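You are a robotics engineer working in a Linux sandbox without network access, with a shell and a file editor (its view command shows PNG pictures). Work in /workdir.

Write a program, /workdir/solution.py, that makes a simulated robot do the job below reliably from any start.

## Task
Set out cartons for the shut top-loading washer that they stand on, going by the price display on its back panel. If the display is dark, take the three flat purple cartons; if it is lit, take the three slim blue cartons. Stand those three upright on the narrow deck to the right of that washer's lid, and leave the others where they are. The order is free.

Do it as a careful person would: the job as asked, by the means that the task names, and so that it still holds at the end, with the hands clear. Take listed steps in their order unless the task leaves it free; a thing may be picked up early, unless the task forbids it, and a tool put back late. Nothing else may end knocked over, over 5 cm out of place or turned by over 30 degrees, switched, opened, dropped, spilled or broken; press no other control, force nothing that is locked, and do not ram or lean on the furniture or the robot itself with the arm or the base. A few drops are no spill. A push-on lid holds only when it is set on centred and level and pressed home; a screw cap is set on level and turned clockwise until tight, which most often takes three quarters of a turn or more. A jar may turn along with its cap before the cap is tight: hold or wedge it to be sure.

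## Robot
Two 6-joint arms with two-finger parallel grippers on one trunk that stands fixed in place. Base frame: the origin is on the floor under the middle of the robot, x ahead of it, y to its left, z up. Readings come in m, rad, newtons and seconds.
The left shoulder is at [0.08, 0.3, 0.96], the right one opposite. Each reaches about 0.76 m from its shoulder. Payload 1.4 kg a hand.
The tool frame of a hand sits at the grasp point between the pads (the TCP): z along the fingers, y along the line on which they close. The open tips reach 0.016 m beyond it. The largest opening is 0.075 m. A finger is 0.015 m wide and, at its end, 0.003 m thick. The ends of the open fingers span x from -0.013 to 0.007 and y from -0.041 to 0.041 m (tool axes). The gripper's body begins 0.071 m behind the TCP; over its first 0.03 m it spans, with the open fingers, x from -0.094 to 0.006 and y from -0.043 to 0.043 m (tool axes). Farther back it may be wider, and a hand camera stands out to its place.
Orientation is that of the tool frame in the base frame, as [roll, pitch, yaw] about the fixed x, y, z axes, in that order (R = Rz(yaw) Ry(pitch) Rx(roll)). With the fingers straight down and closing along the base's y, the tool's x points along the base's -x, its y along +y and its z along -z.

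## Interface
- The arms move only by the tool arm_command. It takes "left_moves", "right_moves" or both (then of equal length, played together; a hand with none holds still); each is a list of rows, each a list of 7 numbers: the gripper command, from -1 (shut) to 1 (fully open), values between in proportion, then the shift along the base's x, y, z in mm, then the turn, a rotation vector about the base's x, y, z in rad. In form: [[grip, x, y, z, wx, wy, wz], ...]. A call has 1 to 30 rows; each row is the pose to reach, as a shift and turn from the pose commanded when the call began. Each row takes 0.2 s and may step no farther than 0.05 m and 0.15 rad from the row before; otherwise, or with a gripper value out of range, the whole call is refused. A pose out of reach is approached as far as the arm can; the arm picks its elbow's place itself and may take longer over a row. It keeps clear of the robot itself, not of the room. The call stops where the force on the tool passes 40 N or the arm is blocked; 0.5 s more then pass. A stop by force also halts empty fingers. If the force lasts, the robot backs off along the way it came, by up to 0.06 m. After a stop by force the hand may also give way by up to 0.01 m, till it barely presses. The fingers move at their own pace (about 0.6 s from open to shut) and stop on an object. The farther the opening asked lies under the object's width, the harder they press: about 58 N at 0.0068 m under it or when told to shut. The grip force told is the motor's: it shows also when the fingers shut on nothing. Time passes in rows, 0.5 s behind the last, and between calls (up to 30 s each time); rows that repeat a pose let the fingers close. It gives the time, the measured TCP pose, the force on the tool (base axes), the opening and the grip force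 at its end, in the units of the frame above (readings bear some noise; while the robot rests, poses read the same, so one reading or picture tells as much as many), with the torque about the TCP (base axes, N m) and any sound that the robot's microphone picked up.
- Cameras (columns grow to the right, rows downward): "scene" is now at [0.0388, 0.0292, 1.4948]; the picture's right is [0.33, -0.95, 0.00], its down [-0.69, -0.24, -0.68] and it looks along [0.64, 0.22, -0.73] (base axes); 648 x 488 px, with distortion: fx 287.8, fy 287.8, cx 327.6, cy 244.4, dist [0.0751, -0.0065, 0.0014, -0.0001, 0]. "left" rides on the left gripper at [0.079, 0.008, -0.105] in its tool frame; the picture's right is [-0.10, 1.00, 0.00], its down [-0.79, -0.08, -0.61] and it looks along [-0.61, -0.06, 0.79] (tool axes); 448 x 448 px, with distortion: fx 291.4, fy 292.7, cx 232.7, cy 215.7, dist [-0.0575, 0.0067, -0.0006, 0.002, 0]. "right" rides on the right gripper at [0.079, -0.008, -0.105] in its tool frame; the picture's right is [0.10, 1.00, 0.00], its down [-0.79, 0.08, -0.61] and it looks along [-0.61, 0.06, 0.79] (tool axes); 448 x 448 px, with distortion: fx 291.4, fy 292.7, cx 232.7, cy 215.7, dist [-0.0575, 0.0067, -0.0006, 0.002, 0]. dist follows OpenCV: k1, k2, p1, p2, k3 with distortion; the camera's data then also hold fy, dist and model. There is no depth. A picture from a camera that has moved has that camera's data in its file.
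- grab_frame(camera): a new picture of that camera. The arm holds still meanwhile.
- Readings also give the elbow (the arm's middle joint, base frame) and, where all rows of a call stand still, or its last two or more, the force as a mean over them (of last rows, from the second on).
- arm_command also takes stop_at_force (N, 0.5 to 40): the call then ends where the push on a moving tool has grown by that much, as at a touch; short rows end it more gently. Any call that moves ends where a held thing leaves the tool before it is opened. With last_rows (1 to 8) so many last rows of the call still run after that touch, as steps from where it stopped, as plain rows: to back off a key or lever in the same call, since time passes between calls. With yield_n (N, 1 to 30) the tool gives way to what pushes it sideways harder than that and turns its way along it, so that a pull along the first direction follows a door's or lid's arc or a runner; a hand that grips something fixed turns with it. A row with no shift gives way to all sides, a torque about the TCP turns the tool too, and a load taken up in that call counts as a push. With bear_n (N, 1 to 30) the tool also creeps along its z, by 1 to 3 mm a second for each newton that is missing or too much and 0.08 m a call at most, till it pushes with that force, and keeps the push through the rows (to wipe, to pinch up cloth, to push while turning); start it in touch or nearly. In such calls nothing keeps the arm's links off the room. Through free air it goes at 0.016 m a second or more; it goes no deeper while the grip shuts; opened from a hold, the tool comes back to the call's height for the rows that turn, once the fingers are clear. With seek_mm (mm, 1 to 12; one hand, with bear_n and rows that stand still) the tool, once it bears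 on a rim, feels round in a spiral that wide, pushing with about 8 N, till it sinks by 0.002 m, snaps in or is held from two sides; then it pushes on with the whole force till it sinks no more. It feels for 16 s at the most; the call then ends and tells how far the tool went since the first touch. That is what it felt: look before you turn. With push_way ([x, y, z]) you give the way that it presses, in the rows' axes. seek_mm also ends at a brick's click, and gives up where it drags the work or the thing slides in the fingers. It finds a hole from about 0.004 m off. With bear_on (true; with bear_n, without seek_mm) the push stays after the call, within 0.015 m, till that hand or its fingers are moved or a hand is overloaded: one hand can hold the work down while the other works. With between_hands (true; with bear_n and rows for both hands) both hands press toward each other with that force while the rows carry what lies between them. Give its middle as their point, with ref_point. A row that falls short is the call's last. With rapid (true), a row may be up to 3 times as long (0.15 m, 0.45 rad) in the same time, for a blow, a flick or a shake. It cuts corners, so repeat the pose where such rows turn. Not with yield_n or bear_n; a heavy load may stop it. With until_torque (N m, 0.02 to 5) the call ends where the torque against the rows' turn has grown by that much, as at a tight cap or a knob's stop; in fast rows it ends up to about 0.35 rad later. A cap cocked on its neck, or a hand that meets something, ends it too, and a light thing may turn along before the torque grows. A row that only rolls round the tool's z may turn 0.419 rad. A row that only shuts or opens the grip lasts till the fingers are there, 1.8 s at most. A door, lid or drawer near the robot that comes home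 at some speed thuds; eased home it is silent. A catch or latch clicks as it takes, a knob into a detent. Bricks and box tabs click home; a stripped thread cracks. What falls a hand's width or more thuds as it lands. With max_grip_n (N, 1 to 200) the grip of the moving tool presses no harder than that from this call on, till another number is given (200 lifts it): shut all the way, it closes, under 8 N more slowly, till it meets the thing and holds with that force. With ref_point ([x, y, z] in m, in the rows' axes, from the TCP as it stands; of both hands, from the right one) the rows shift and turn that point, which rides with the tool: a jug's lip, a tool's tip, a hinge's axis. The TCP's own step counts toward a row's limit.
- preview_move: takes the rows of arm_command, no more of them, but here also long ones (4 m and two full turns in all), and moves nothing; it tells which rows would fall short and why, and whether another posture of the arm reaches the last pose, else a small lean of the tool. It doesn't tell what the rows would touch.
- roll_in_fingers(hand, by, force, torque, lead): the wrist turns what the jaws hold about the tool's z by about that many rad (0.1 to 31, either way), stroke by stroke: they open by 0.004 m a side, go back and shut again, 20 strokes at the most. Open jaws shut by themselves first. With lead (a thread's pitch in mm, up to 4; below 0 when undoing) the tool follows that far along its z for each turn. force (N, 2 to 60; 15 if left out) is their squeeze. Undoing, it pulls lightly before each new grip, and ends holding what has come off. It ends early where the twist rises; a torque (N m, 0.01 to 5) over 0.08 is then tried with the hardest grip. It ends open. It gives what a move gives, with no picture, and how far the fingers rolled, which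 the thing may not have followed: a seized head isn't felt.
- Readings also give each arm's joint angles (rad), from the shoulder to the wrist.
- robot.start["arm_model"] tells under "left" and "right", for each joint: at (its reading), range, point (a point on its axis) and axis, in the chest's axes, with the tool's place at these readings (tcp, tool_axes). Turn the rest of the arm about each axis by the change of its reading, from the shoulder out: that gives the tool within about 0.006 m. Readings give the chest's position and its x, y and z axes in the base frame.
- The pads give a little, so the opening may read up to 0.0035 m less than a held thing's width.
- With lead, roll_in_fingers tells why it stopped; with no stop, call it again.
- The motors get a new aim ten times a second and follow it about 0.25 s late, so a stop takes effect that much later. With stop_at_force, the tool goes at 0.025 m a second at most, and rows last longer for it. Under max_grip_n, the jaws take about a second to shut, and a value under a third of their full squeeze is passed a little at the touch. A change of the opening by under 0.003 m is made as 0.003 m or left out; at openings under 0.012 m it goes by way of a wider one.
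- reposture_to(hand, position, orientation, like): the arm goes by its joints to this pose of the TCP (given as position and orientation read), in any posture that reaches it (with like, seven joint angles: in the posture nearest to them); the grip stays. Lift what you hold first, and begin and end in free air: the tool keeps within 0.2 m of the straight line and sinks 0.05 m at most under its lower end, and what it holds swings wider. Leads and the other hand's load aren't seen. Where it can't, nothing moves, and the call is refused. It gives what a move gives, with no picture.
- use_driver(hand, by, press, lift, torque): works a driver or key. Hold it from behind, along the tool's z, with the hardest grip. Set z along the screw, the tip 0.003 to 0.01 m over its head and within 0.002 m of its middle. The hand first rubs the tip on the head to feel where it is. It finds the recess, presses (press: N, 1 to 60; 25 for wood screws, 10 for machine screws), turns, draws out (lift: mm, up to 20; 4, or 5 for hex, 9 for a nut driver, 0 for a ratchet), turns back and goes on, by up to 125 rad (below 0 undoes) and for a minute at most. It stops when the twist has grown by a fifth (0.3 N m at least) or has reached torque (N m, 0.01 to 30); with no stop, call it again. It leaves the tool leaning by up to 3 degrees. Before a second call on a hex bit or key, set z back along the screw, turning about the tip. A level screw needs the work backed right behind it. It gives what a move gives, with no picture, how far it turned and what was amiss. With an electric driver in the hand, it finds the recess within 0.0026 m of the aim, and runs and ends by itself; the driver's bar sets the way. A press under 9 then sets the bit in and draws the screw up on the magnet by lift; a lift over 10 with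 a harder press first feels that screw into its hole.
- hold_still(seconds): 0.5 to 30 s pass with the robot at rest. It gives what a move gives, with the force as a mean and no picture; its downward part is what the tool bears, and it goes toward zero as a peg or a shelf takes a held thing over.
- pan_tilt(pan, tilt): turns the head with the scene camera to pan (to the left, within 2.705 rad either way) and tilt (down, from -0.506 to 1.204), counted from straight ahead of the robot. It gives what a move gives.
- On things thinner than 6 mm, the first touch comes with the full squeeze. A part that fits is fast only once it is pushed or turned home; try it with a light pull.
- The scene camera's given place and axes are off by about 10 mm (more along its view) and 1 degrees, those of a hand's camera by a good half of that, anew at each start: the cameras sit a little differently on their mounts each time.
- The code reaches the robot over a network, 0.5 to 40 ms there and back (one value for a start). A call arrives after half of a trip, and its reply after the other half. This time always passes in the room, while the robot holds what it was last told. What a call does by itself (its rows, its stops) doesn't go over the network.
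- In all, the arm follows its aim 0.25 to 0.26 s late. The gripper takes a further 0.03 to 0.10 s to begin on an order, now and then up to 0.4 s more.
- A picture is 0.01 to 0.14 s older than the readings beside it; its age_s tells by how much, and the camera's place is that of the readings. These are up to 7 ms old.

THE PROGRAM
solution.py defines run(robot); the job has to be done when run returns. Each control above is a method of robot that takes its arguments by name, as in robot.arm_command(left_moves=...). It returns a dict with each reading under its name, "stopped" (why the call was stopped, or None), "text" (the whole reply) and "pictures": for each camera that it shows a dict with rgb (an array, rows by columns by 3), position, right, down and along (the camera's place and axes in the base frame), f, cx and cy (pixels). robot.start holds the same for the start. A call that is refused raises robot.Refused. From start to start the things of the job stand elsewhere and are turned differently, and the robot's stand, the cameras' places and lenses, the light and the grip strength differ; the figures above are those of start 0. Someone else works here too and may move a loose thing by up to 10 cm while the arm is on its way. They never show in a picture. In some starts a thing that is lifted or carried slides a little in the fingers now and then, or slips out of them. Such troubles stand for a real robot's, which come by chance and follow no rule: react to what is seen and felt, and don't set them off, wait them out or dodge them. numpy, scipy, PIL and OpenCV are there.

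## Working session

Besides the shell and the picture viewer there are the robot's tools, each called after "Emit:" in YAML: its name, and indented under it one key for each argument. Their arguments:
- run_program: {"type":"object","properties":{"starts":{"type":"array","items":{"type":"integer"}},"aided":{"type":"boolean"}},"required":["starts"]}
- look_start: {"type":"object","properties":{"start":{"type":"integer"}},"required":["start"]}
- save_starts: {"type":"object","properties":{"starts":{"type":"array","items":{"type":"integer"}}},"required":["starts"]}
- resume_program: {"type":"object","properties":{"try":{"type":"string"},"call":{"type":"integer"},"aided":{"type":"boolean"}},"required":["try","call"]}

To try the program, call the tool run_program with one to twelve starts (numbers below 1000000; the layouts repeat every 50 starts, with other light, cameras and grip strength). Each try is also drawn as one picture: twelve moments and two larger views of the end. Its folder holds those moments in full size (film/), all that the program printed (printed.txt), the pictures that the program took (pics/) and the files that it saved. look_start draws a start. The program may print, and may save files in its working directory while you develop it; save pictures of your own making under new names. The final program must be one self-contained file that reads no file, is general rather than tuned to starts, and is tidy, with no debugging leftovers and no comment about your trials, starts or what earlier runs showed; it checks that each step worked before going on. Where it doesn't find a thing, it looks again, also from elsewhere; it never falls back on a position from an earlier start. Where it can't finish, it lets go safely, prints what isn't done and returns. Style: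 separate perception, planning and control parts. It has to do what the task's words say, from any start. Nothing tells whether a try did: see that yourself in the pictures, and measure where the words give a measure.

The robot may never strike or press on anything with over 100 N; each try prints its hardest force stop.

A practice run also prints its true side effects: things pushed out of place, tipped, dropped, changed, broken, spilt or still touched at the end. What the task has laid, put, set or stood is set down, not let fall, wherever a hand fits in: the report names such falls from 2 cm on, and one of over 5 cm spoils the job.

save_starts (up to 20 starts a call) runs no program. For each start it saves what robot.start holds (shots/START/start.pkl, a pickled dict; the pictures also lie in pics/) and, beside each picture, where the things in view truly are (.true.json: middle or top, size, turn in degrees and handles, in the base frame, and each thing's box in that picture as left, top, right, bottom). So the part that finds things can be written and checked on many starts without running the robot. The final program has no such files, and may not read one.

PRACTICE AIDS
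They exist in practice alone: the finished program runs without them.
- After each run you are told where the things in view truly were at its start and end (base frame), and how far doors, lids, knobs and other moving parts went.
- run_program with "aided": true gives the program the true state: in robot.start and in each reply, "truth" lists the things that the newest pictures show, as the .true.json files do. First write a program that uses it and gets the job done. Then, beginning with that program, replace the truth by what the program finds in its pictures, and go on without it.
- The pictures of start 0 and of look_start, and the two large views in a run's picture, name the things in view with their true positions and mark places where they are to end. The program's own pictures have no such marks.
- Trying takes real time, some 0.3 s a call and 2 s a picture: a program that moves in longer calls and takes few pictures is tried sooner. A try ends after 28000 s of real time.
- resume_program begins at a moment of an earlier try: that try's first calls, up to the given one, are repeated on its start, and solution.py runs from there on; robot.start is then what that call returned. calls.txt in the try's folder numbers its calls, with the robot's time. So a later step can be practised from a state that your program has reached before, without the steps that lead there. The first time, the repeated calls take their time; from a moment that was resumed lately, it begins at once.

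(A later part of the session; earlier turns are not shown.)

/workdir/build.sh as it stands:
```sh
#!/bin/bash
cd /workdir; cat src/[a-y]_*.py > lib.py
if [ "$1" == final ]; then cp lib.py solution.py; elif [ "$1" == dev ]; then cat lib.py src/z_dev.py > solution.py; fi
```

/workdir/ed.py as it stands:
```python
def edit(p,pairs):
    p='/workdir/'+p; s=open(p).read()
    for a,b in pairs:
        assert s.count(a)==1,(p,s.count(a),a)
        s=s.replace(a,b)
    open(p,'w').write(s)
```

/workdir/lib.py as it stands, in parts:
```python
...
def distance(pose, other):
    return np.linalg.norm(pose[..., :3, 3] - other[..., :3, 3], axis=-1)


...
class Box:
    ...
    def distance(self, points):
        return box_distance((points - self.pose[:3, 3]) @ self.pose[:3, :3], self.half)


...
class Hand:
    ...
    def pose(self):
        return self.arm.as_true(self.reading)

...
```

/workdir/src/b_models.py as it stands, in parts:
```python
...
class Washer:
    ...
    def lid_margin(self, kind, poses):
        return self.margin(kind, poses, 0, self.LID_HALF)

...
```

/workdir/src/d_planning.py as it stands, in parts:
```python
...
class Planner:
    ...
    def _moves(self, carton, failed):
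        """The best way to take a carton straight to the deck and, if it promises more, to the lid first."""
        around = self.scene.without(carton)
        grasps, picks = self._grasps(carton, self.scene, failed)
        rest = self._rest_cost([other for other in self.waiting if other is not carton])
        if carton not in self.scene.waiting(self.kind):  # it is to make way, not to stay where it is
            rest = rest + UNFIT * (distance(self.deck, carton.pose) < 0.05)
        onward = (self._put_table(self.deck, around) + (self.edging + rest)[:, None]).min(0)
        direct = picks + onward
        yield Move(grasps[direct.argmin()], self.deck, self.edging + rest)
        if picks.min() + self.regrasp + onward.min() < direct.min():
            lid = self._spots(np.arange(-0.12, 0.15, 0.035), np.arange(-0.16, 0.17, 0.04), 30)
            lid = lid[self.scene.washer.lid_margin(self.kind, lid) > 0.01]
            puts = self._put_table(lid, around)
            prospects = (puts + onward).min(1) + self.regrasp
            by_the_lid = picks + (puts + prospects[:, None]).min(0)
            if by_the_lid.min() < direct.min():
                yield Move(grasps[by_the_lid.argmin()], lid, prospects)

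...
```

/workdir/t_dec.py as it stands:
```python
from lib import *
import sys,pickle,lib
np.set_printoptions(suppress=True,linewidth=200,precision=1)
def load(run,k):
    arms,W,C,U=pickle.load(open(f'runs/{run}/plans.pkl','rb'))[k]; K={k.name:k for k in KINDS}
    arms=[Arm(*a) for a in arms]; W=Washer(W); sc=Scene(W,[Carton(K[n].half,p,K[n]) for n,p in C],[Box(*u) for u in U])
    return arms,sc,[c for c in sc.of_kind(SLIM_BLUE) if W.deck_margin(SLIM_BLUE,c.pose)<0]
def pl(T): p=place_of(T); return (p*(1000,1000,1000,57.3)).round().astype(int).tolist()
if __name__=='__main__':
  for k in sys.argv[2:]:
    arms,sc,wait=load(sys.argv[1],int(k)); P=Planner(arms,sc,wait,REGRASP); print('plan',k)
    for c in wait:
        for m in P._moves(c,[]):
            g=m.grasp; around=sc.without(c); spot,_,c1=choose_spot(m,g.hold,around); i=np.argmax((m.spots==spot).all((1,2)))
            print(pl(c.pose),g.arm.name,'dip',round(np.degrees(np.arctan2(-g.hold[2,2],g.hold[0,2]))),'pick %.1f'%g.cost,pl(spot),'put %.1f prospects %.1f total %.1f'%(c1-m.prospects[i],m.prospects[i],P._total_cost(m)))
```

```bash
cd /workdir && cat src/c_perception.py
```

```text
# ======================================================================================
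# Perception
# ======================================================================================

EDGE_STEP = 0.12  # least change of a channel, over two pixels, that counts as an edge


class Picture:
    """A camera's picture, split into white-balanced channels, with the camera's model."""

    def __init__(self, data, close_up=False):
        self.pose = frame(data["position"])
        self.pose[:3, :3] = Rotation.from_matrix(
            np.column_stack([data["right"], data["down"], data["along"]])).as_matrix()
        self.focal = np.array([data["f"], data.get("fy", data["f"])])
        self.centre = np.array([data["cx"], data["cy"]])
        self.distortion = np.array(data.get("dist", np.zeros(5)), float)
        rgb = cv2.GaussianBlur(np.asarray(data["rgb"], np.float32), (0, 0), 0.7)
        self.size = np.array(rgb.shape[1::-1])
        red, green, blue = np.moveaxis(rgb / self._white(rgb), -1, 0)
        self.value = np.maximum(np.maximum(red, green), blue)
        blueness = np.minimum(blue - red - 1.5 * np.maximum(red - green, 0), 3 * (blue - green))
        purpleness = np.minimum(blue - green, 0.5 * blue + 2 * red - 2.5 * green)
        greenness = np.minimum(green - red, 2 * green - red - blue)
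        self.hues = np.clip(1.3 * blueness, 0, 1.2), np.clip(4 * purpleness, 0, 1)
        self.channels = np.stack([*self.hues, np.clip(2 * greenness, 0, 0.8), np.log(self.value + 0.3)])
        if close_up:  # in the hand's shade a blue carton shows by its saturation and its lack of red
            self.channels[BLUE] = np.clip(1.2 * blueness / (self.value + 0.2), 0, 0.8) - 0.45 * np.log(red + 0.05)

    @staticmethod
    def _white(rgb):
        """The colour of the washers' enamel: the commonest among the bright, pale pixels."""
        pixels = rgb[::3, ::3].reshape(-1, 3) + 1
        white = np.full(3, max(np.percentile(pixels.min(1), 75), 30))
        for tolerance in (0.25, 0.12, 0.08):
            ratio = pixels / white
            pale = (np.ptp(ratio, axis=1) < tolerance * ratio.mean(1)) & (ratio.mean(1) > 0.6)
            if pale.sum() > 100:
                white = np.median(pixels[pale], axis=0)
        return white.astype(np.float32)

    def colour(self, kind):
        """How strongly each pixel has a kind's colour, in light or shade, with small print closed over."""
        strength = self.hues[kind.channel] * 1.2 / (self.value + 0.5)
        return cv2.morphologyEx(np.minimum(strength, 1), cv2.MORPH_CLOSE, np.ones((3, 3)))

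    def project(self, points):
        """Pixels of points given in the camera's axes; those well out of view land outside."""
        flat = np.clip(points[..., :2] / np.maximum(points[..., 2:], 1e-3), -1.8, 1.8)
        x, y = flat[..., 0], flat[..., 1]
        k1, k2, p1, p2, k3 = self.distortion
        r2 = x * x + y * y
        radial = 1 + r2 * (k1 + r2 * (k2 + r2 * k3))
        bent = np.stack([x * radial + 2 * p1 * x * y + p2 * (r2 + 2 * x * x),
                         y * radial + 2 * p2 * x * y + p1 * (r2 + 2 * y * y)], -1)
        return np.where(points[..., 2:] > 0.01, bent * self.focal + self.centre, -1e4)

    def corners(self, box):
        return self.project(transform(relative(self.pose, box.pose), CORNERS * box.half))

    def rays(self, pixels):
        matrix = np.eye(3)
        matrix[(0, 1), (0, 1)], matrix[:2, 2] = self.focal, self.centre
        flat = cv2.undistortPoints(pixels.reshape(-1, 1, 2).astype(float), matrix, self.distortion)
        return np.insert(flat.reshape(-1, 2), 2, 1, 1)

    def shows(self, pixels, border=4):
        return ((pixels >= border) & (pixels < self.size - border)).all(-1)

    def sample(self, image, points):
        """Values of one of the picture's images at points in camera axes; 0 out of view."""
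        pixels = self.project(points)
        return map_coordinates(image, [pixels[..., 1], pixels[..., 0]], order=1)

    def edge_profiles(self, channels, pixels, normals, offsets):
        """The rise of each sample's channel along its normal, at the offsets from its pixel."""
        rises = np.zeros((len(pixels), len(offsets)))
        for channel in np.unique(channels):
            chosen = channels == channel
            lines = pixels[chosen, None] + offsets[:, None] * normals[chosen, None]
            after, before = (map_coordinates(self.channels[channel], (lines + step).T[::-1], order=1,
                                             cval=np.nan).T
                             for step in (normals[chosen, None], -normals[chosen, None]))
            rises[chosen] = np.nan_to_num(after - before)
        return rises


def behind_spheres(points, spheres):
    """Which points, in camera axes, are hidden by spheres given in the same axes."""
    ranges = np.linalg.norm(points, axis=-1, keepdims=True)
    along = (points / ranges) @ spheres[:, :3].T
    misses = (spheres[:, :3] ** 2).sum(1) - along ** 2
    return ((along > 0.03) & (along < ranges) & (misses < spheres[:, 3] ** 2)).any(-1)


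def visible_edges(picture, bodies, poses, screen):
    """Edge samples of the bodies that neither a carton nor the spheres of `screen` hide."""
    parts = [body.edges(-pose[:3, 3] @ pose[:3, :3]) for body, pose in zip(bodies, poses)]
    owners = np.repeat(np.arange(len(parts)), [len(part) for part in parts])
    samples = np.vstack(parts)
    points = transform(poses[owners], samples[:, None, :3])[:, 0]
    seen = picture.shows(picture.project(points))
    for index, body in enumerate(bodies):
        if isinstance(body, Kind):
            seen &= (owners == index) | (box_entry(body.half + 0.002, poses[index], points)[0] > 1)
    if screen is not None:
        seen &= ~behind_spheres(points, screen)
    return samples[seen], owners[seen]


def best_shift(rises, offsets, slopes):
    """Coarse search for the parameters (in sigmas) that put most samples on an edge at once."""
    random = np.random.default_rng(0)
    count, freedoms = slopes.shape
    strength = np.clip(rises / (2 * EDGE_STEP) - 0.25, 0, 1)
    guesses = random.normal(size=(4000, freedoms)) * random.uniform(0.2, 1.5, (4000, 1))
    for width in offsets[-1] * np.array([0.16, 0.1, 0.06, 0.03]) + 0.7:
        blurred = gaussian_filter1d(maximum_filter1d(strength, int(2 * width), axis=1), width / 2, axis=1)
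        columns = np.clip(np.rint(guesses @ slopes.T - offsets[0]).astype(int), 0, len(offsets) - 1)
        scores = blurred[np.arange(count), columns].sum(1) - 0.004 * count * (guesses ** 2).sum(1)
        best = guesses[np.argsort(-scores)[:50]]
        spread = np.linalg.inv(slopes.T @ slopes * freedoms / (count * width ** 2) + 4 * np.eye(freedoms))
        guesses = np.vstack([best, np.repeat(best, 40, 0) + random.multivariate_normal(
            np.zeros(freedoms), spread, 2000, method="cholesky")])
    return best[0]


@dataclass
class Fit:
    values: np.ndarray    # the parameters found
    visible: np.ndarray   # edge samples in view, for each body
    matched: np.ndarray   # those of them that lie on an edge of the picture

    def confirms(self, bodies, samples, share):
        return self.matched[bodies].sum() >= max(samples, share * self.visible[bodies].sum())


def fit_edges(picture, bodies, poses_at, sigmas, search=0, screen=None):
    """Finds the parameters for which the bodies' edges lie on the picture's.

    `poses_at(values)` gives the bodies' poses in camera axes, `sigmas` how far the values are
    expected to lie from zero, and `search` how many pixels off the edges may be to begin with.
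    """
    sigmas = np.asarray(sigmas, float)
    state = np.zeros(len(sigmas))
    for stage, span in enumerate([search] * bool(search) + [4, 3, 2.5, 2]):
        poses = np.array(poses_at(state * sigmas))
        samples, owners = visible_edges(picture, bodies, poses, screen)
        matched = np.zeros(len(samples), bool)
        if len(samples) < 6:
            break

        def pixels_of(points, at):
            return picture.project(transform(np.asarray(at)[owners], points[:, None])[:, 0])

        points = samples[:, :3]
        pixels = pixels_of(points, poses)
        normals = unit(pixels_of(points + 0.001 * samples[:, 3:6], poses) - pixels)[:, ::-1] * (-1, 1)
        inward = pixels_of(points + 0.001 * samples[:, 6:9], poses) - pixels
        normals *= np.sign((inward * normals).sum(1))[:, None]
        slopes = np.column_stack([
            ((pixels_of(points, poses_at((state + 0.01 * step) * sigmas)) - pixels) * normals).sum(1) / 0.01
            for step in np.eye(len(state))])
        coarse = search and stage == 0
        offsets = np.arange(-span, span + 0.1, 1 if coarse else 0.5)
        rises = picture.edge_profiles(samples[:, 9].astype(int), pixels, normals, offsets)
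        if coarse:
            state = best_shift(rises, offsets, slopes)
            continue
        peaks = rises[:, 1:-1].argmax(1) + 1
        before, top, after = (rises[np.arange(len(peaks)), peaks + step] for step in (-1, 0, 1))
        found = (top > EDGE_STEP) & (top >= before) & (top >= after)
        misses = offsets[peaks] + 0.25 * (before - after) / np.minimum(before - 2 * top + after, -1e-6)
        misses, step = np.where(found, misses, 0), np.zeros(len(state))
        for _ in range(4):
            weights = found / (1 + ((misses - slopes @ step) * 3 / span) ** 2)
            step = np.linalg.solve(slopes.T @ (slopes * weights[:, None]) + np.eye(len(state)),
                                   slopes.T @ (weights * misses) - state)
        state = state + step
        matched = found & (np.abs(misses - slopes @ step) < 1.3)
    return Fit(state * sigmas, np.bincount(owners, minlength=len(bodies)),
               np.bincount(owners[matched], minlength=len(bodies)))


def washer_guesses(picture, count=4):
    """Rough (x, y, z, heading) of washers that have a green panel and cartons on the lid."""
    places = grid(np.arange(0.35, 0.95, 0.015), np.arange(-0.7, 0.7, 0.015), (-0.02, 0, 0.02),
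                  np.radians(np.arange(-24, 25, 6)))
    in_camera = relative(picture.pose, level_frame(places))
    left, right = Washer.PANEL_SIDES
    across, top = np.linspace(left - 0.02, right + 0.02, 6), Washer.PANEL_HEIGHT
    heights = np.linspace(0.02, top - 0.02, 4)
    inside = np.vstack([grid(across, (0.015, top - 0.012)), grid((left - 0.012, right + 0.012), heights)])
    outside = np.vstack([grid(across, (-0.015, top + 0.012)), grid((left + 0.022, right - 0.022), heights)])
    green = cv2.GaussianBlur(np.minimum(picture.channels[GREEN], 0.4), (0, 0), 1.5)
    within, around = (picture.sample(green, transform(in_camera, Washer.on_panel(*points.T))).mean(1)
                      for points in (inside, outside))
    best = np.argsort(around - within)[:1500]
    over_lid = grid(np.linspace(-0.16, 0.18, 12), np.linspace(-0.2, 0.2, 14), (0.95,))
    cartons = np.max([picture.colour(kind) for kind in KINDS], axis=0) > 0.45
    covered = picture.sample(cartons.astype(np.float32), transform(in_camera[best], over_lid)).mean(1)
    places, scores = places[best] * (1, 1, 0, 1), (within - around)[best] * np.minimum(covered, 0.04)
    guesses = []
    while len(guesses) < count and scores.max() > 0:
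        guesses.append(places[scores.argmax()])
        scores[np.linalg.norm(places[:, :2] - guesses[-1][:2], axis=1) < 0.04] = 0
    return guesses


def locate_washer(picture):
    """The washer and the head camera's true pose, or None if the washer is not clearly seen."""
    def fitted(place, heading_sigma):
        def poses_at(values):
            washer = level_frame(place + np.insert(values[6:], 2, 0))
            return [relative(nudged(picture.pose, values[:6]), washer)]

        sigmas = [0.009, 0.005, 0.009, 0.01, 0.01, 0.01, 0.025, 0.02, heading_sigma]
        fit = fit_edges(picture, [Washer], poses_at, sigmas, search=16)
        return place + np.insert(fit.values[6:], 2, 0), fit

    for guess in washer_guesses(picture):
        found, result = fitted(guess, 0.05)
        if abs(found[3]) < 0.045:  # square to the robot, within what the camera's mount leaves open
            found, result = fitted(found * (1, 1, 1, 0), 1e-4)
        if result.confirms(0, 150, 0.65):
            return Washer(level_frame(found)), nudged(picture.pose, result.values[:6])
    return None


def display_is_lit(picture, washer):
    """Whether bright digits show in the display's dark window; None if it isn't in view."""
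    (left, right), (low, high) = Washer.DISPLAY_SIDES, Washer.DISPLAY_HEIGHTS
    window = grid(np.linspace(left - 0.004, right + 0.004, 40), np.linspace(low + 0.004, high - 0.004, 12))
    surround = grid((left + 0.012, right - 0.012), np.linspace(low, high, 5))
    window, surround = (transform(relative(picture.pose, washer.pose), Washer.on_panel(*points.T))
                        for points in (window, surround))
    if np.percentile(picture.sample(picture.channels[GREEN], surround), 20) < 0.2:
        return None
    panel = np.median(picture.sample(picture.value, surround))
    return bool(np.percentile(picture.sample(picture.value, window), 85) > 0.8 * panel)


def carton_guesses(picture, washer, kind, colour, others, count=12):
    """The places where a standing carton would explain most of the colour seen."""
    spots = grid(np.arange(Washer.FRONT, Washer.BACK, 0.006), np.arange(-0.5, 0.36, 0.006), (0,))
    places = washer.standing_places(kind, spots)
    tops = transform(np.linalg.inv(picture.pose), places[:, :3] + kind.half * UP)
    reach = int(1.5 * kind.half[1] * picture.focal[0] / tops[:, 2].mean()) | 1
    places = places[picture.sample(cv2.dilate(colour, np.ones((reach, reach))), tops) > 0.6 * kind.shades[4]]
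    colour = colour.copy()
    for other in others:
        cv2.fillConvexPoly(colour, cv2.convexHull(np.rint(picture.corners(other)).astype(np.int32)), np.nan)
    places = (places[:, None] + grid((0,), (0,), (0,), np.radians(np.arange(0, 360, 10)))).reshape(-1, 4)
    if not len(places):
        return []
    in_camera = relative(picture.pose, level_frame(places))
    eyes = -np.einsum("ni,nij->nj", in_camera[:, :3, 3], in_camera[:, :3, :3])
    scores = np.zeros(len(places))
    for face, shade in enumerate(kind.shades[:5]):
        axis, sign = face // 2, 1 - 2 * (face % 2)
        spans = [np.linspace(-0.85, 0.85, 2 + int(half / 0.016)) for half in kind.half]
        spans[axis] = (sign,)
        area = (sign * eyes[:, axis] - kind.half[axis]) / kind.half[axis]
        facing = area > 0
        seen = picture.sample(colour, transform(in_camera[facing], grid(*spans) * kind.half))
        gains = np.nan_to_num(np.minimum(seen, shade) ** 2 - 0.6 * (seen - shade) ** 2)
        scores[facing] += area[facing] * gains.mean(1)
    guesses = []
    while len(guesses) < count and scores.max() > 0:
        best = places[scores.argmax()]
        guesses.append(best)
        apart = np.linalg.norm(places[:, :2] - best[:2], axis=1)
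        scores[(apart < 0.016) & (np.abs(wrapped(places[:, 3] - best[3])) < 0.4)] = 0
        scores[apart < 0.05] *= 0.75
    return guesses


def slid(cartons, values):
    """The poses of standing cartons, each moved by its three values: along x, along y and about z."""
    changes = np.insert(values.reshape(-1, 3), [2, 2, 2], 0, axis=1)
    return nudged(np.array([carton.pose for carton in cartons]).reshape(-1, 4, 4), changes)


def refine_cartons(picture, cartons, others=()):
    """The standing cartons with place and heading fitted to the picture's edges, and the fit."""
    def poses_at(values):
        return relative(picture.pose, np.array([*slid(cartons, values), *(other.pose for other in others)]))

    fit = fit_edges(picture, [carton.kind for carton in (*cartons, *others)], poses_at,
                    [0.01, 0.01, 0.2] * len(cartons))
    return [replace(carton, pose=pose) for carton, pose in zip(cartons, slid(cartons, fit.values))], fit


def best_explanation(picture, kind, colour, expected, candidates, others):
    """The cartons which, drawn with the others, are most like the picture.

    A candidate has to earn its place by what it explains; an expected one stays unless it is contradicted.
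    """
    outline = np.vstack([picture.corners(carton) for carton in (*expected, *candidates)])
    outline = np.clip(outline, 0, picture.size - 1).astype(int)
    stride = 1 + np.ptp(outline, axis=0).max() // 250
    pixels = grid(*(range(low, high + 1, stride) for low, high in zip(outline.min(0), outline.max(0)))).astype(int)
    rays, seen = picture.rays(pixels), colour[pixels[:, 1], pixels[:, 0]]

    def drawn(carton):
        depth, face = box_entry(carton.half, relative(picture.pose, carton.pose), rays)
        covered = np.flatnonzero(np.isfinite(depth))
        shade = np.array(kind.shades)[face[covered]] * (carton.kind is kind)
        return covered, depth[covered], (seen[covered] - shade) ** 2

    def price(carton):
        scale = picture.focal[0] / (stride * distance(picture.pose, carton.pose))
        return 4 * kind.half[0] * kind.half[1] * (scale * kind.shades[4]) ** 2 * (-0.05 if carton in expected else 0.1)

    layers = {carton: drawn(carton) for carton in (*expected, *candidates, *others)}

    def misfit(chosen):
        nearest, errors = np.full(len(rays), np.inf), seen ** 2
        for covered, depth, error in (layers[carton] for carton in (*chosen, *others)):
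            front = depth < nearest[covered]
            nearest[covered[front]], errors[covered[front]] = depth[front], error[front]
        return errors.sum() + sum(map(price, chosen))

    def completed(kept):
        """These cartons with the one more that suits them best, if any does."""
        fitting = [carton for carton in (*expected, *candidates)
                   if clearance(placed_spheres(carton.pose, kind.spheres), (*kept, *others)) > -0.006]
        return min([kept, *(kept + [carton] for carton in fitting)], key=misfit)

    def improved(chosen):
        for _ in range(2 * CARTONS_OF_A_KIND):
            chosen = completed(chosen[1:])
            chosen = completed(chosen) if len(chosen) < CARTONS_OF_A_KIND else chosen
        return chosen

    return sorted(min(improved([]), improved(list(expected)), key=misfit), key=lambda carton: carton.pose[1, 3])


def find_cartons(picture, washer, kind, expected=(), others=()):
    """The cartons of one kind that stand on the washer; `others` may hide parts of them."""
    colour = picture.colour(kind)
    expected = refine_cartons(picture, expected, others)[0] if expected else []
    candidates, chosen = [], []
    for turn in range(CARTONS_OF_A_KIND + 2):  # look for one more, or for one anew, given the rest
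        given = [*others, *(chosen if len(chosen) < CARTONS_OF_A_KIND else np.roll(chosen, turn)[1:])]
        for place in carton_guesses(picture, washer, kind, colour, given):
            refined, _ = refine_cartons(picture, [Carton(kind.half, level_frame(place), kind)], given)
            candidates += filter(washer.supports, refined)
        if candidates or expected:
            chosen = best_explanation(picture, kind, colour, expected, candidates, others)
    if not chosen:
        return []
    cartons, fit = refine_cartons(picture, chosen, others)
    return [replace(carton, well_seen=fit.matched[index] >= 30) for index, carton in enumerate(cartons)
            if fit.confirms(index, 0 if chosen[index] in expected else 12, 0.3)]


def calibrate_mount(picture, tool, opening):
    """The hand camera's true pose in tool axes, from the fingers' outline; None if unclear."""
    given = relative(tool, picture.pose)
    fit = fit_edges(picture, [Fingers(opening)], lambda values: [np.linalg.inv(nudged(given, values))],
                    [0.005, 0.004, 0.006, 0.005, 0.005, 0.005], search=40)
    return nudged(given, fit.values) if fit.confirms(0, 35, 0.45) else None


def hidden_places(eye, cartons):
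    """Boxes as high as a flat carton over the part of the lid that each tall one hides from the eye."""
    boxes = []
    for carton in cartons:
        away = (carton.pose[:3, 3] - eye) * (1, 1, 0)
        length = np.linalg.norm(away) * 2 * carton.half[2] / (eye[2] - carton.pose[2, 3] - carton.half[2])
        middle = carton.pose[:2, 3] + unit(away)[:2] * (length / 2 + 0.035)
        boxes.append(Box(np.array([length / 2, 0.065, 2 * FLAT_PURPLE.half[2]]),
                         level_frame([*middle, Washer.LID_TOP, np.arctan2(away[1], away[0])])))
    return boxes


def has_changed(picture, earlier, washer, screen):
    """Whether a carton's colour has come or gone over the washer, other than behind the spheres."""
    change = np.max([np.abs(picture.colour(kind) - earlier.colour(kind)) for kind in KINDS], axis=0)
    pixels = np.argwhere(cv2.erode(change, np.ones((3, 3))) > 0.4)[:, ::-1]
    if not len(pixels):
        return False
    rays, room = picture.rays(pixels), washer.room_for_cartons()
    over_washer = np.isfinite(box_entry(room.half, relative(picture.pose, room.pose), rays)[0])
    screen = placed_spheres(np.linalg.inv(picture.pose), screen + (0, 0, 0, 0.025))
    return (over_washer & ~behind_spheres(2 * rays, screen)).sum() > 30


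def locate_load(picture, mount, screen, kind, hold):
    """The tool's pose in the axes of the held carton, which may have slid from `hold`; None if it isn't seen."""
    dip = np.arctan2(-hold[2, 2], hold[0, 2])
    hold = frame(hold[:3, 3] * (1, 0, 1)) @ pointing(dip)  # the pads keep it square and centred between them
    pixels = grid(*(range(0, size, 4) for size in picture.size)).astype(int)
    rays, seen = picture.rays(pixels), picture.channels[kind.channel][pixels[:, 1], pixels[:, 0]]

    def on_carton(slide):
        """The channel's values where the carton's coloured faces would show after this slide."""
        depth, face = box_entry(kind.half, np.linalg.inv(shifted(hold, slide * UP) @ mount), rays)
        covered = np.flatnonzero(np.isfinite(depth) & (np.array(kind.shades)[face] > 0.5))
        return seen[covered[~behind_spheres(rays[covered] * depth[covered, None], screen)]]

    def support(slide):
        """The carton's colour speaks for a slide, plain background against it, and deep shade hardly at all."""
        shares = on_carton(slide) / level
        return np.interp(shares, (0.45, 0.62, 0.7, 0.9), (-1, 0, 0.2, 1)).sum() - 1000 * abs(slide)

    if not len(on_carton(0)):
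        return None
    level = max(np.median(on_carton(0)), 0.5)
    slide = max(np.arange(-0.01, 0.04, 0.002), key=support)
    hold = shifted(hold, slide * UP)
    fit = fit_edges(picture, [kind], lambda values: [np.linalg.inv(nudged(hold, values) @ mount)],
                    [0.008, 0.002, 0.004, 0.015, 0.12, 0.015], 16, screen)
    return nudged(hold, fit.values) if fit.confirms(0, 20, 0.45) else None


@dataclass
class Sighting:
    """What a hand's camera tells."""
    tool: np.ndarray   # the tool's true pose, or None if the surroundings were not recognised
    cartons: dict      # the pose of each standing carton that was recognised
    hold: np.ndarray   # the tool in the axes of the held carton, or None if none was recognised


def locate_hand(picture, tool, mount, screen, scene, held=None, alternatives=()):
    """Fits the tool's true pose, and the cartons' poses, to a picture of the hand's camera.

    `screen` holds the hand's own spheres, and `held` is the carton in the fingers, with its pose in
    tool axes. The tool is taken to be far from the given pose, or near one of the alternatives to
    it, only if that fits clearly better.
    """
    screen = placed_spheres(np.linalg.inv(mount), screen)
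    bodies, load, hold = [Washer, *(carton.kind for carton in scene.cartons)], [], None
    landmarks = np.flatnonzero([True, *(carton.well_seen for carton in scene.cartons)])
    if held:
        hold = locate_load(picture, mount, screen, held.kind, np.linalg.inv(held.pose))
        bodies.append(held.kind)
        load.append(relative(mount, held.pose if hold is None else np.linalg.inv(hold)))

    leeway = [sigma * (1 if carton.well_seen else 4) for carton in scene.cartons for sigma in (0.003, 0.003, 0.06)]

    def fitted(guess, shift, turn, search, handicap):
        def poses_at(values):
            poses = np.array([scene.washer.pose, *slid(scene.cartons, values[6:])])
            return [*relative(nudged(guess, values[:6]) @ mount, poses), *load]

        fit = fit_edges(picture, bodies, poses_at, [shift] * 3 + [turn] * 3 + leeway, search, screen)
        merits = (fit.matched - 0.4 * fit.visible)[landmarks]
        return nudged(guess, fit.values[:6]), fit, merits.sum() + merits[0] - handicap

    options = [fitted(tool, 0.005, 0.012, 0, 0), fitted(tool, 0.005, 0.012, 26, 3),
               *(fitted(guess, 0.01, 0.04, 56, 15) for guess in (tool, *alternatives))]
    found, best, _ = max(options, key=lambda option: option[2])
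    poses = slid(scene.cartons, best.values[6:])
    return Sighting(
        found if best.confirms(landmarks, 35, 0.45) else None,
        {carton: poses[index] for index, carton in enumerate(scene.cartons) if best.confirms(1 + index, 20, 0.45)},
        hold)
```

```bash
cd /workdir && cat src/e_control.py src/f_job.py; cat t_sim.py
```

```text
# ======================================================================================
# Control
# ======================================================================================

ROW_TIME, ROWS_A_CALL = 0.2, 30
BRISK, STEADY, SLOW = 0.2, 0.09, 0.05  # speeds of the hand
GRIP_FORCE, TOUCH_FORCE = 15.0, 18.0
JOINT_LAG = np.array([0.003, 0.011, 0.005, 0.007, 0.005, 0.003])  # by which a moving joint trails its command
SAG, LOADED_SAG = 0.002, 0.007


class Interrupted(Exception):
    """A step did not go as planned, so the scene has to be looked at anew."""


class Head:
    """The head camera."""

    def __init__(self, robot):
        self.robot = robot
        self.pose = None  # its true pose, once that has been measured where it now looks

    def turn(self, pan, tilt):
        self.robot.pan_tilt(pan=float(pan), tilt=float(tilt))
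        self.pose = None

    def picture(self):
        picture = Picture(self.robot.grab_frame(camera="scene")["pictures"]["scene"])
        if self.pose is not None:
            picture.pose = self.pose
        return picture


class Hand:
    """One arm's hand: where it is, where it has been told to be, and its camera."""

    def __init__(self, robot, arm):
        self.robot, self.arm = robot, arm
        self._note(robot.start)
        self.commanded, self.opening, self.lead = self.reading, Arm.FULL_OPENING, np.zeros(6)
        self.mount = calibrate_mount(Picture(robot.start["pictures"][arm.name]), self.reading, self.width)
        self.located = False  # whether its camera has told yet where it truly is

    def _note(self, reply):
        name = self.arm.name
        turn = Rotation.from_euler("xyz", reply[f"{name}_orientation"]).as_rotvec()
        self.reading = frame(reply[f"{name}_position"], turn)
        self.width = reply[f"{name}_gripper_width"]

    @property
    def pose(self):
        return self.arm.as_true(self.reading)

    @property
    def is_shut(self):
        return self.opening == 0

    def spheres(self):
        return self.arm.spheres(self.arm.solve(self.pose)[0], self.width)

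    def _send(self, poses, **options):
        """Commands the poses, one to a row. Returns why the arm stopped early, if it did."""
        grip = 2 * self.opening / Arm.FULL_OPENING - 1
        for first in range(0, len(poses), ROWS_A_CALL):
            part = poses[first:first + ROWS_A_CALL]
            rows = [[grip, *(difference(pose, self.commanded) * np.repeat((1000, 1), 3)).tolist()]
                    for pose in part]
            try:
                reply = self.robot.arm_command(**{f"{self.arm.name}_moves": rows}, **options)
            except self.robot.Refused as refusal:
                return f"a move was refused ({refusal})"
            self._note(reply)
            if reply["stopped"] or distance(self.reading, part[-1]) > 0.045:
                way = np.vstack([straight(a, b) for a, b in zip([self.commanded, *part], part)])
                self.commanded = way[distance(way, self.reading).argmin()]
                return reply["stopped"] or "the arm fell short"
            self.commanded = part[-1]
        return None

    @staticmethod
    def _rows(poses, speed):
        """Those of closely spaced poses that make a move at this speed, with a gentle start and end."""
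        covered = travel(poses)
        count = int(covered[-1] / (speed * ROW_TIME)) + 3
        pace = np.minimum(np.minimum(np.arange(count) + 1, count - np.arange(count)), 3)
        marks = np.cumsum(pace) / pace.sum() * covered[-1]
        return poses[np.minimum(np.searchsorted(covered, marks), len(poses) - 1)]

    def _commands(self, route):
        """What to command so that the tool goes from where it is along a route, though the joints stick and sag."""
        route = np.vstack([straight(self.pose, route[0]), route])
        joints, leads = self.arm.solve(route)[0], [self.lead]
        for step in np.diff(joints, axis=0):
            leads.append(np.clip(leads[-1] + 3 * step, -JOINT_LAG, JOINT_LAG))
        self.lead = leads[-1]
        poses = shifted(self.arm.as_read(joints + leads), (LOADED_SAG if self.is_shut else SAG) * UP)
        return nudged(poses, np.exp(-travel(route) / 0.15)[:, None] * difference(self.commanded, poses[0]))

    def follow(self, route, speed):
        """Takes the tool along closely spaced poses."""
        stop = self._send(self._rows(self._commands(route), speed))
        if stop:
            raise Interrupted(stop)

    def move_to(self, goal, tolerance=0.003):
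        """Goes straight to a pose, making up for how far the soft joints leave the tool from it."""
        for _ in range(3):
            if travel(np.array([self.pose, goal]))[-1] > tolerance + 0.004 or distance(self.pose, goal) > tolerance:
                self.follow(goal[None], SLOW)

    def lower_until_borne(self):
        """Goes down in short steps till what is held stands on something, and then stops pressing."""
        heights = [self.pose[2, 3]]
        while len(heights) < 3 or (heights[-3] - heights[-1] > 0.003 and len(heights) < 30):
            self._send(self._commands(shifted(self.pose, -0.005 * UP)[None])[[50, 99]], stop_at_force=TOUCH_FORCE)
            heights.append(self.pose[2, 3])
        self.lead = np.zeros(6)
        self._send(self._rows(straight(self.commanded, self.reading), SLOW))

    def set_fingers(self, opening):
        self.opening = opening
        self._send([self.commanded] * 3, max_grip_n=GRIP_FORCE)

    def picture(self):
        picture = Picture(self.robot.grab_frame(camera=self.arm.name)["pictures"][self.arm.name], close_up=True)
        if self.mount is None:
            self.mount = calibrate_mount(picture, self.reading, self.width)
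        mount = relative(self.reading, picture.pose) if self.mount is None else self.mount
        picture.pose = self.pose @ mount
        return picture

    def look(self, scene, held=None):
        """Takes a picture, learns from it where the hand truly is, and returns what it shows."""
        picture = self.picture()
        mount = relative(self.pose, picture.pose)
        alternatives = () if self.located else self.arm.possible_poses(self.reading)
        sighting = locate_hand(picture, self.pose, mount, self.arm.hand_spheres(self.width), scene, held, alternatives)
        if sighting.tool is not None:
            self.arm.learn(self.reading, sighting.tool)
            self.located = True
        return sighting


# ======================================================================================
# The job
# ======================================================================================

MOST_MOVES, MOST_LEGS = 20, 12
LEG = 0.14          # of a carry, between two looks at the carton in the fingers
MOST_SLIDE = 0.012  # of a carton in the fingers, before it is set down and taken anew


class Unfinished(Exception):
    """The job cannot be done."""


class Job:
    def __init__(self, robot):
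        self.robot, self.head = robot, Head(robot)
        self.hands = {arm: Hand(robot, arm) for arm in (Arm("left", 1), Arm("right", -1))}
        self.washer = self.kind = self.scene = self.overview = None
        self.failed = []

    # ---- Finding things

    def find_washer(self, picture):
        """Locates the washer, turning the head if need be, and returns the picture that shows it."""
        for pan, tilt in ((0, 0.8), (0.5, 0.8), (-0.5, 0.8), (0, 0.55), (None, None)):
            found = locate_washer(picture)
            if found:
                self.washer, self.head.pose = found
                picture.pose = self.head.pose
                return picture
            if pan is not None:
                self.head.turn(pan, tilt)
                picture = self.head.picture()
        raise Unfinished("no shut washer with cartons on it was found")

    def prepare(self):
        """Finds the washer, clears the view of it, reads its display and locates the hands."""
        eye = self.find_washer(Picture(self.robot.start["pictures"]["scene"])).pose[:3, 3]
        for hand in self.hands.values():
            rise = Washer.TOP + 0.09 - hand.pose[2, 3]
            if rise > 0:
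                hand.follow(shifted(hand.pose, (-0.02, 0, rise))[None], STEADY)
            self.go_above(hand, parking_pose(hand.arm))
        x, y, z = self.washer.room_for_cartons().pose[:3, 3] - eye
        self.head.turn(np.arctan2(y, x), np.arctan2(-z, np.hypot(x, y)))
        lit = display_is_lit(self.find_washer(self.head.picture()), self.washer)
        if lit is None:
            raise Unfinished("the washer's display could not be read")
        self.kind = SLIM_BLUE if lit else FLAT_PURPLE
        print(f"The display is {'lit' if lit else 'dark'}: the {self.kind.name} cartons are wanted.")
        self.scene = Scene(self.washer, [], [])
        self.survey()
        self.look_from_hands()

    def update_scene(self, picture):
        tall = find_cartons(picture, self.washer, SLIM_BLUE, self.scene.of_kind(SLIM_BLUE))
        flat = find_cartons(picture, self.washer, FLAT_PURPLE, self.scene.of_kind(FLAT_PURPLE), tall)
        on_lid = [carton for carton in tall if self.washer.deck_margin(SLIM_BLUE, carton.pose) < 0]
        unseen = hidden_places(self.head.pose[:3, 3], on_lid) if len(flat) < CARTONS_OF_A_KIND else []
        self.scene = Scene(self.washer, tall + flat, unseen)

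    def survey(self):
        """Finds the cartons with the head camera."""
        self.overview = self.head.picture()
        self.update_scene(self.overview)

    def look_from_hands(self):
        """Lets each hand's camera find its own place, and any wanted carton that the head does not see."""
        for hand in self.hands.values():
            for aside in (0, 0.25, -0.25):
                self.go_above(hand, lookout_pose(hand.arm, self.washer, aside))
                if hand.look(self.scene).tool is not None:
                    if self.missing():
                        self.update_scene(hand.picture())
                    break
            self.go_above(hand, parking_pose(hand.arm))

    def missing(self):
        return CARTONS_OF_A_KIND - len(self.scene.of_kind(self.kind))

    def waiting(self):
        return self.scene.waiting(self.kind)

    def check_undisturbed(self, hand, *handled):
        """Makes sure, with the head camera, that the cartons are still where the survey found them.

        `handled` gives the poses, past and present, of the carton that the hand has taken.
        """
        screen = np.vstack([hand.spheres(), *(placed_spheres(pose, self.kind.spheres) for pose in handled)])
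        if has_changed(self.head.picture(), self.overview, self.washer, screen):
            raise Interrupted("something on the washer has been moved")

    # ---- Moving the empty hands

    def go(self, hand, goal, obstacles):
        """Takes a hand to a pose, planning anew from wherever it is stopped."""
        for _ in range(3):
            try:
                return hand.follow(plan_reach(hand.arm, hand.pose, goal, hand.opening, obstacles)[0], BRISK)
            except Interrupted as why:
                print(f"The {hand.arm.name} hand was stopped: {why}.")
        raise Unfinished(f"the {hand.arm.name} arm is blocked")

    def go_above(self, hand, goal):
        """Takes a hand to a pose, keeping out of the whole space where cartons may stand."""
        self.go(hand, goal, [*self.washer.solids(), self.washer.room_for_cartons()])

    def withdraw(self, hand, way_out):
        """Opens the fingers, draws them clear of the carton that they may be around, and parks the hand."""
        if hand.is_shut:
            hand.set_fingers(self.kind.openings[-1])
        if way_out is not None:
            with contextlib.suppress(Interrupted):
                hand.follow(shifted(hand.pose, way_out)[None], SLOW)
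        self.go(hand, parking_pose(hand.arm), [*self.washer.solids(), *self.scene.cartons])

    # ---- Moving a carton

    def aim(self, hand, grasp):
        """The grasp's tool pose, corrected by where the hand's camera now sees the carton."""
        sighting = hand.look(self.scene)
        if sighting.tool is None or grasp.carton not in sighting.cartons:
            raise Interrupted("the carton is not where it was seen")
        return sighting.cartons[grasp.carton] @ relative(grasp.carton.pose, grasp.tool)

    def approach(self, hand, grasp):
        """Brings the hand to the grasp's stand-off and returns where it is to shut."""
        hand.opening = grasp.opening
        route, cost = plan_reach(hand.arm, hand.pose, shifted(grasp.tool, grasp.way_out), hand.opening,
                                 [*self.washer.solids(), *self.scene.cartons])
        if cost >= UNFIT:
            raise Interrupted("there is no clear way to the carton")
        gaps = clearance(hand.arm.spheres(hand.arm.solve(route)[0], hand.opening), self.scene.cartons)
        pause = np.clip(np.argmax(gaps < 0.08), 20, len(route) - 20)
        hand.follow(route[:pause + 1], BRISK)
        self.check_undisturbed(hand)
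        hand.follow(route[pause:], STEADY)
        self.check_undisturbed(hand)
        return self.aim(hand, grasp)

    def holds_carton(self, hand):
        return hand.is_shut and -0.005 < hand.width - 2 * self.kind.half[1] < 0.02

    def take(self, hand, grasp, tool):
        """Goes in and shuts the fingers on the carton. Returns where that then stands."""
        hand.move_to(shifted(tool, grasp.way_out))
        hand.follow(tool[None], SLOW)
        tool = self.aim(hand, grasp)
        hand.move_to(tool)
        self.check_undisturbed(hand)
        hand.set_fingers(0)
        if not self.holds_carton(hand):
            raise Interrupted("the fingers have missed the carton")
        return upright(tool @ np.linalg.inv(grasp.hold), grasp.carton.pose[2, 3])

    def hold_of(self, hand, hold, scene):
        """How the carton now sits in the fingers; the hand's own place is measured along with it."""
        if not self.holds_carton(hand):
            raise Interrupted("the carton has slipped out of the fingers")
        sighting = hand.look(scene, Carton(self.kind.half, np.linalg.inv(hold), self.kind))
        return hold if sighting.hold is None else sighting.hold

    def carry(self, hand, move, origin):
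        """Lifts the gripped carton and brings it, leg by leg, just over a spot. Returns the way out from there.

        On any trouble the move is cut short, so that the carton is stood on the nearest safe spot.
        """
        scene, spot, shortened = self.scene.without(move.grasp.carton), None, False
        hold = first_hold = relative(origin, hand.pose)
        hand.move_to(hovering(self.kind, origin) @ hold, 0.005)
        for _ in range(MOST_LEGS):
            hold = self.hold_of(hand, hold, scene)
            place = hand.pose @ np.linalg.inv(hold)
            spot, way_out, route, cost = plan_delivery(move, hold, place, scene, spot)
            way = travel(route)
            if way[-1] < 0.03:
                hand.move_to(shifted(spot, np.clip(place[2, 3] - spot[2, 3], 0.005, 0.012) * UP) @ hold)
                return way_out
            try:
                if not shortened:
                    if hold[2, 3] - first_hold[2, 3] > MOST_SLIDE:
                        raise Interrupted("it has slid in the fingers")
                    if cost >= UNFIT:
                        raise Interrupted("the way is blocked")
                    self.check_undisturbed(hand, move.grasp.carton.pose, place)
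                hand.move_to(route[0], 0.008)
                hand.follow(route[way <= way[-1] / np.ceil(way[-1] / LEG)], STEADY)
            except Interrupted as why:
                print(f"Setting the carton down on the way: {why}.")
                self.failed.append(move.grasp)
                move = cut_short(move, origin, hand.pose @ np.linalg.inv(hold), self.washer)
                spot, shortened = None, True
        raise Interrupted("the carton did not get to its place")

    def make_move(self, move):
        grasp, hand = move.grasp, self.hands[move.grasp.arm]
        way_out = None
        try:
            tool = self.approach(hand, grasp)
            way_out = grasp.way_out
            origin = self.take(hand, grasp, tool)
            way_out = STAND_OFF * UP
            way_out = self.carry(hand, move, origin)
        except Interrupted as why:
            print(f"Letting go and looking again: {why}.")
            self.failed.append(grasp)
        if self.holds_carton(hand):
            hand.lower_until_borne()
        if hand.is_shut:
            self.scene = self.scene.with_moved(grasp.carton, hand.pose @ np.linalg.inv(grasp.hold))
        self.withdraw(hand, way_out)

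    def do(self):
        self.prepare()
        for moves_made in range(MOST_MOVES + 1):
            self.survey()
            if self.missing() and not self.waiting():
                self.look_from_hands()
            left = self.missing() + len(self.waiting())
            if not self.waiting() or moves_made == MOST_MOVES:
                break
            detours = moves_made + left - CARTONS_OF_A_KIND
            move = next_move(list(self.hands), self.scene, self.kind, REGRASP + max(detours, 0), self.failed)
            if move is None:
                raise Unfinished(f"no way was found to bring the last {left} of the cartons to the deck")
            self.make_move(move)
        if left:
            raise Unfinished(f"{left} of the cartons do not stand on the deck")


def run(robot):
    try:
        Job(robot).do()
        print("Done: the three cartons stand on the deck.")
    except (Unfinished, Interrupted) as why:
        print(f"Not done: {why}.")
# offline job simulation; with noise: random cut-short events
from t_plan import *
from t_dec import load
def play(arms,sc,rng=None,p=0):
    out='';t0=time.time()
    for k in range(10):
        wait=sc.waiting(SLIM_BLUE)
        if not wait: return 'OK '+out+f' {time.time()-t0:.0f}s'
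        m=next_move(arms,sc,SLIM_BLUE,REGRASP+max(0,k+len(wait)-3),[])
        if m is None: return 'JAM '+out+str([(1000*sc.washer.local(c.pose[:3,3])[:2]+(0,277)).round().astype(int).tolist()+[hd(c.pose)] for c in sc.of_kind(SLIM_BLUE)])
        g=m.grasp; ar=sc.without(g.carton); o=g.tool@np.linalg.inv(g.hold); spot,way,r,cc=plan_delivery(m,g.hold,o,ar); tag='' if g.carton in wait else 'R'
        if rng is not None and k<4 and rng.random()<p:
            pl=r[int(rng.uniform(.3,.95)*len(r))]@np.linalg.inv(g.hold); spot,way,r,c2=plan_delivery(cut_short(m,o,pl,sc.washer),g.hold,pl,ar); tag+='*' if c2<UNFIT else '*BLOCKED'
        out+=f'|{tag}{g.arm.name[0]}{(1000*sc.washer.local(spot[:3,3])[:2]+(0,277)).round().astype(int).tolist()}{hd(spot)} c{g.cost+cc:.0f}'.replace(', ',',')
        sc=sc.with_moved(g.carton,spot)
    return 'LOOP '+out
if __name__=='__main__':
    for a in sys.argv[1:]:
        if ':' in a: arms,sc,_=load(a.split(':')[0],int(a.split(':')[1])); print(a,play(arms,sc),flush=True)
        else: print(a,play([Arm('left',1),Arm('right',-1)],true_scene(int(a)%50),np.random.default_rng(int(a)),.5),flush=True)
```

```bash
cd /workdir && export OMP_NUM_THREADS=1 && python - <<'E'
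from ed import edit
edit('src/d_planning.py',[("""            lid = lid[self.scene.washer.lid_margin(self.kind, lid) > 0.01]
""","""            elsewhere = (distance(lid, carton.pose) > 0.05) | (lid[:, :3, 0] @ carton.pose[:3, 0] < 0.9)
            lid = lid[elsewhere & (self.scene.washer.lid_margin(self.kind, lid) > 0.01)]
""")])
E
./build.sh dev; (python t_sim.py 30 47 17 015_start17:2 > w/s1.txt 2>&1 &) ; python t_sim.py 34 35 37 38 ; sleep 20; cat w/s1.txt; cat t_dec.py | head -20
```

```text
34 OK |*r[100,0]15 c5|*r[-40,0]15 c4|*l[-94,137]-69 c5|l[-160,0]-90 c3 23s
35 OK |*r[15,19]25 c7|l[-100,-30]0 c13|l[-140,30]0 c16 11s
37 OK |r[120,-10]0 c8|r[-20,0]15 c7|*l[-110,129]-51 c8|*l[-140,22]-74 c3|l[-160,0]-90 c3 21s
38 OK |*r[-11,11]40 c6|r[100,0]45 c16|l[-140,20]0 c4 19s
30 OK |*r[20,35]0 c5|*r[-101,-27]-7 c10|l[-85,397]30 c17|l[-85,157]-30 c17|r[120,-10]30 c16 26s
47 OK |l[-120,-10]0 c16|l[120,0]-15 c21|*l[-75,163]-74 c11|l[0,0]-75 c4 20s
17 OK |r[100,0]0 c4|*r[-40,0]15 c4|*l[-66,196]-38 c5|*l[-121,130]-68 c3|l[-160,0]-90 c3 25s
015_start17:2 OK |r[-20,0]45 c13|r[120,0]45 c24 10s
from lib import *
import sys,pickle,lib
np.set_printoptions(suppress=True,linewidth=200,precision=1)
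def load(run,k):
    arms,W,C,U=pickle.load(open(f'runs/{run}/plans.pkl','rb'))[k]; K={k.name:k for k in KINDS}
    arms=[Arm(*a) for a in arms]; W=Washer(W); sc=Scene(W,[Carton(K[n].half,p,K[n]) for n,p in C],[Box(*u) for u in U])
    return arms,sc,[c for c in sc.of_kind(SLIM_BLUE) if W.deck_margin(SLIM_BLUE,c.pose)<0]
def pl(T): p=place_of(T); return (p*(1000,1000,1000,57.3)).round().astype(int).tolist()
if __name__=='__main__':
  for k in sys.argv[2:]:
    arms,sc,wait=load(sys.argv[1],int(k)); P=Planner(arms,sc,wait,REGRASP); print('plan',k)
    for c in wait:
        for m in P._moves(c,[]):
            g=m.grasp; around=sc.without(c); spot,_,c1=choose_spot(m,g.hold,around); i=np.argmax((m.spots==spot).all((1,2)))
            print(pl(c.pose),g.arm.name,'dip',round(np.degrees(np.arctan2(-g.hold[2,2],g.hold[0,2]))),'pick %.1f'%g.cost,pl(spot),'put %.1f prospects %.1f total %.1f'%(c1-m.prospects[i],m.prospects[i],P._total_cost(m)))
```

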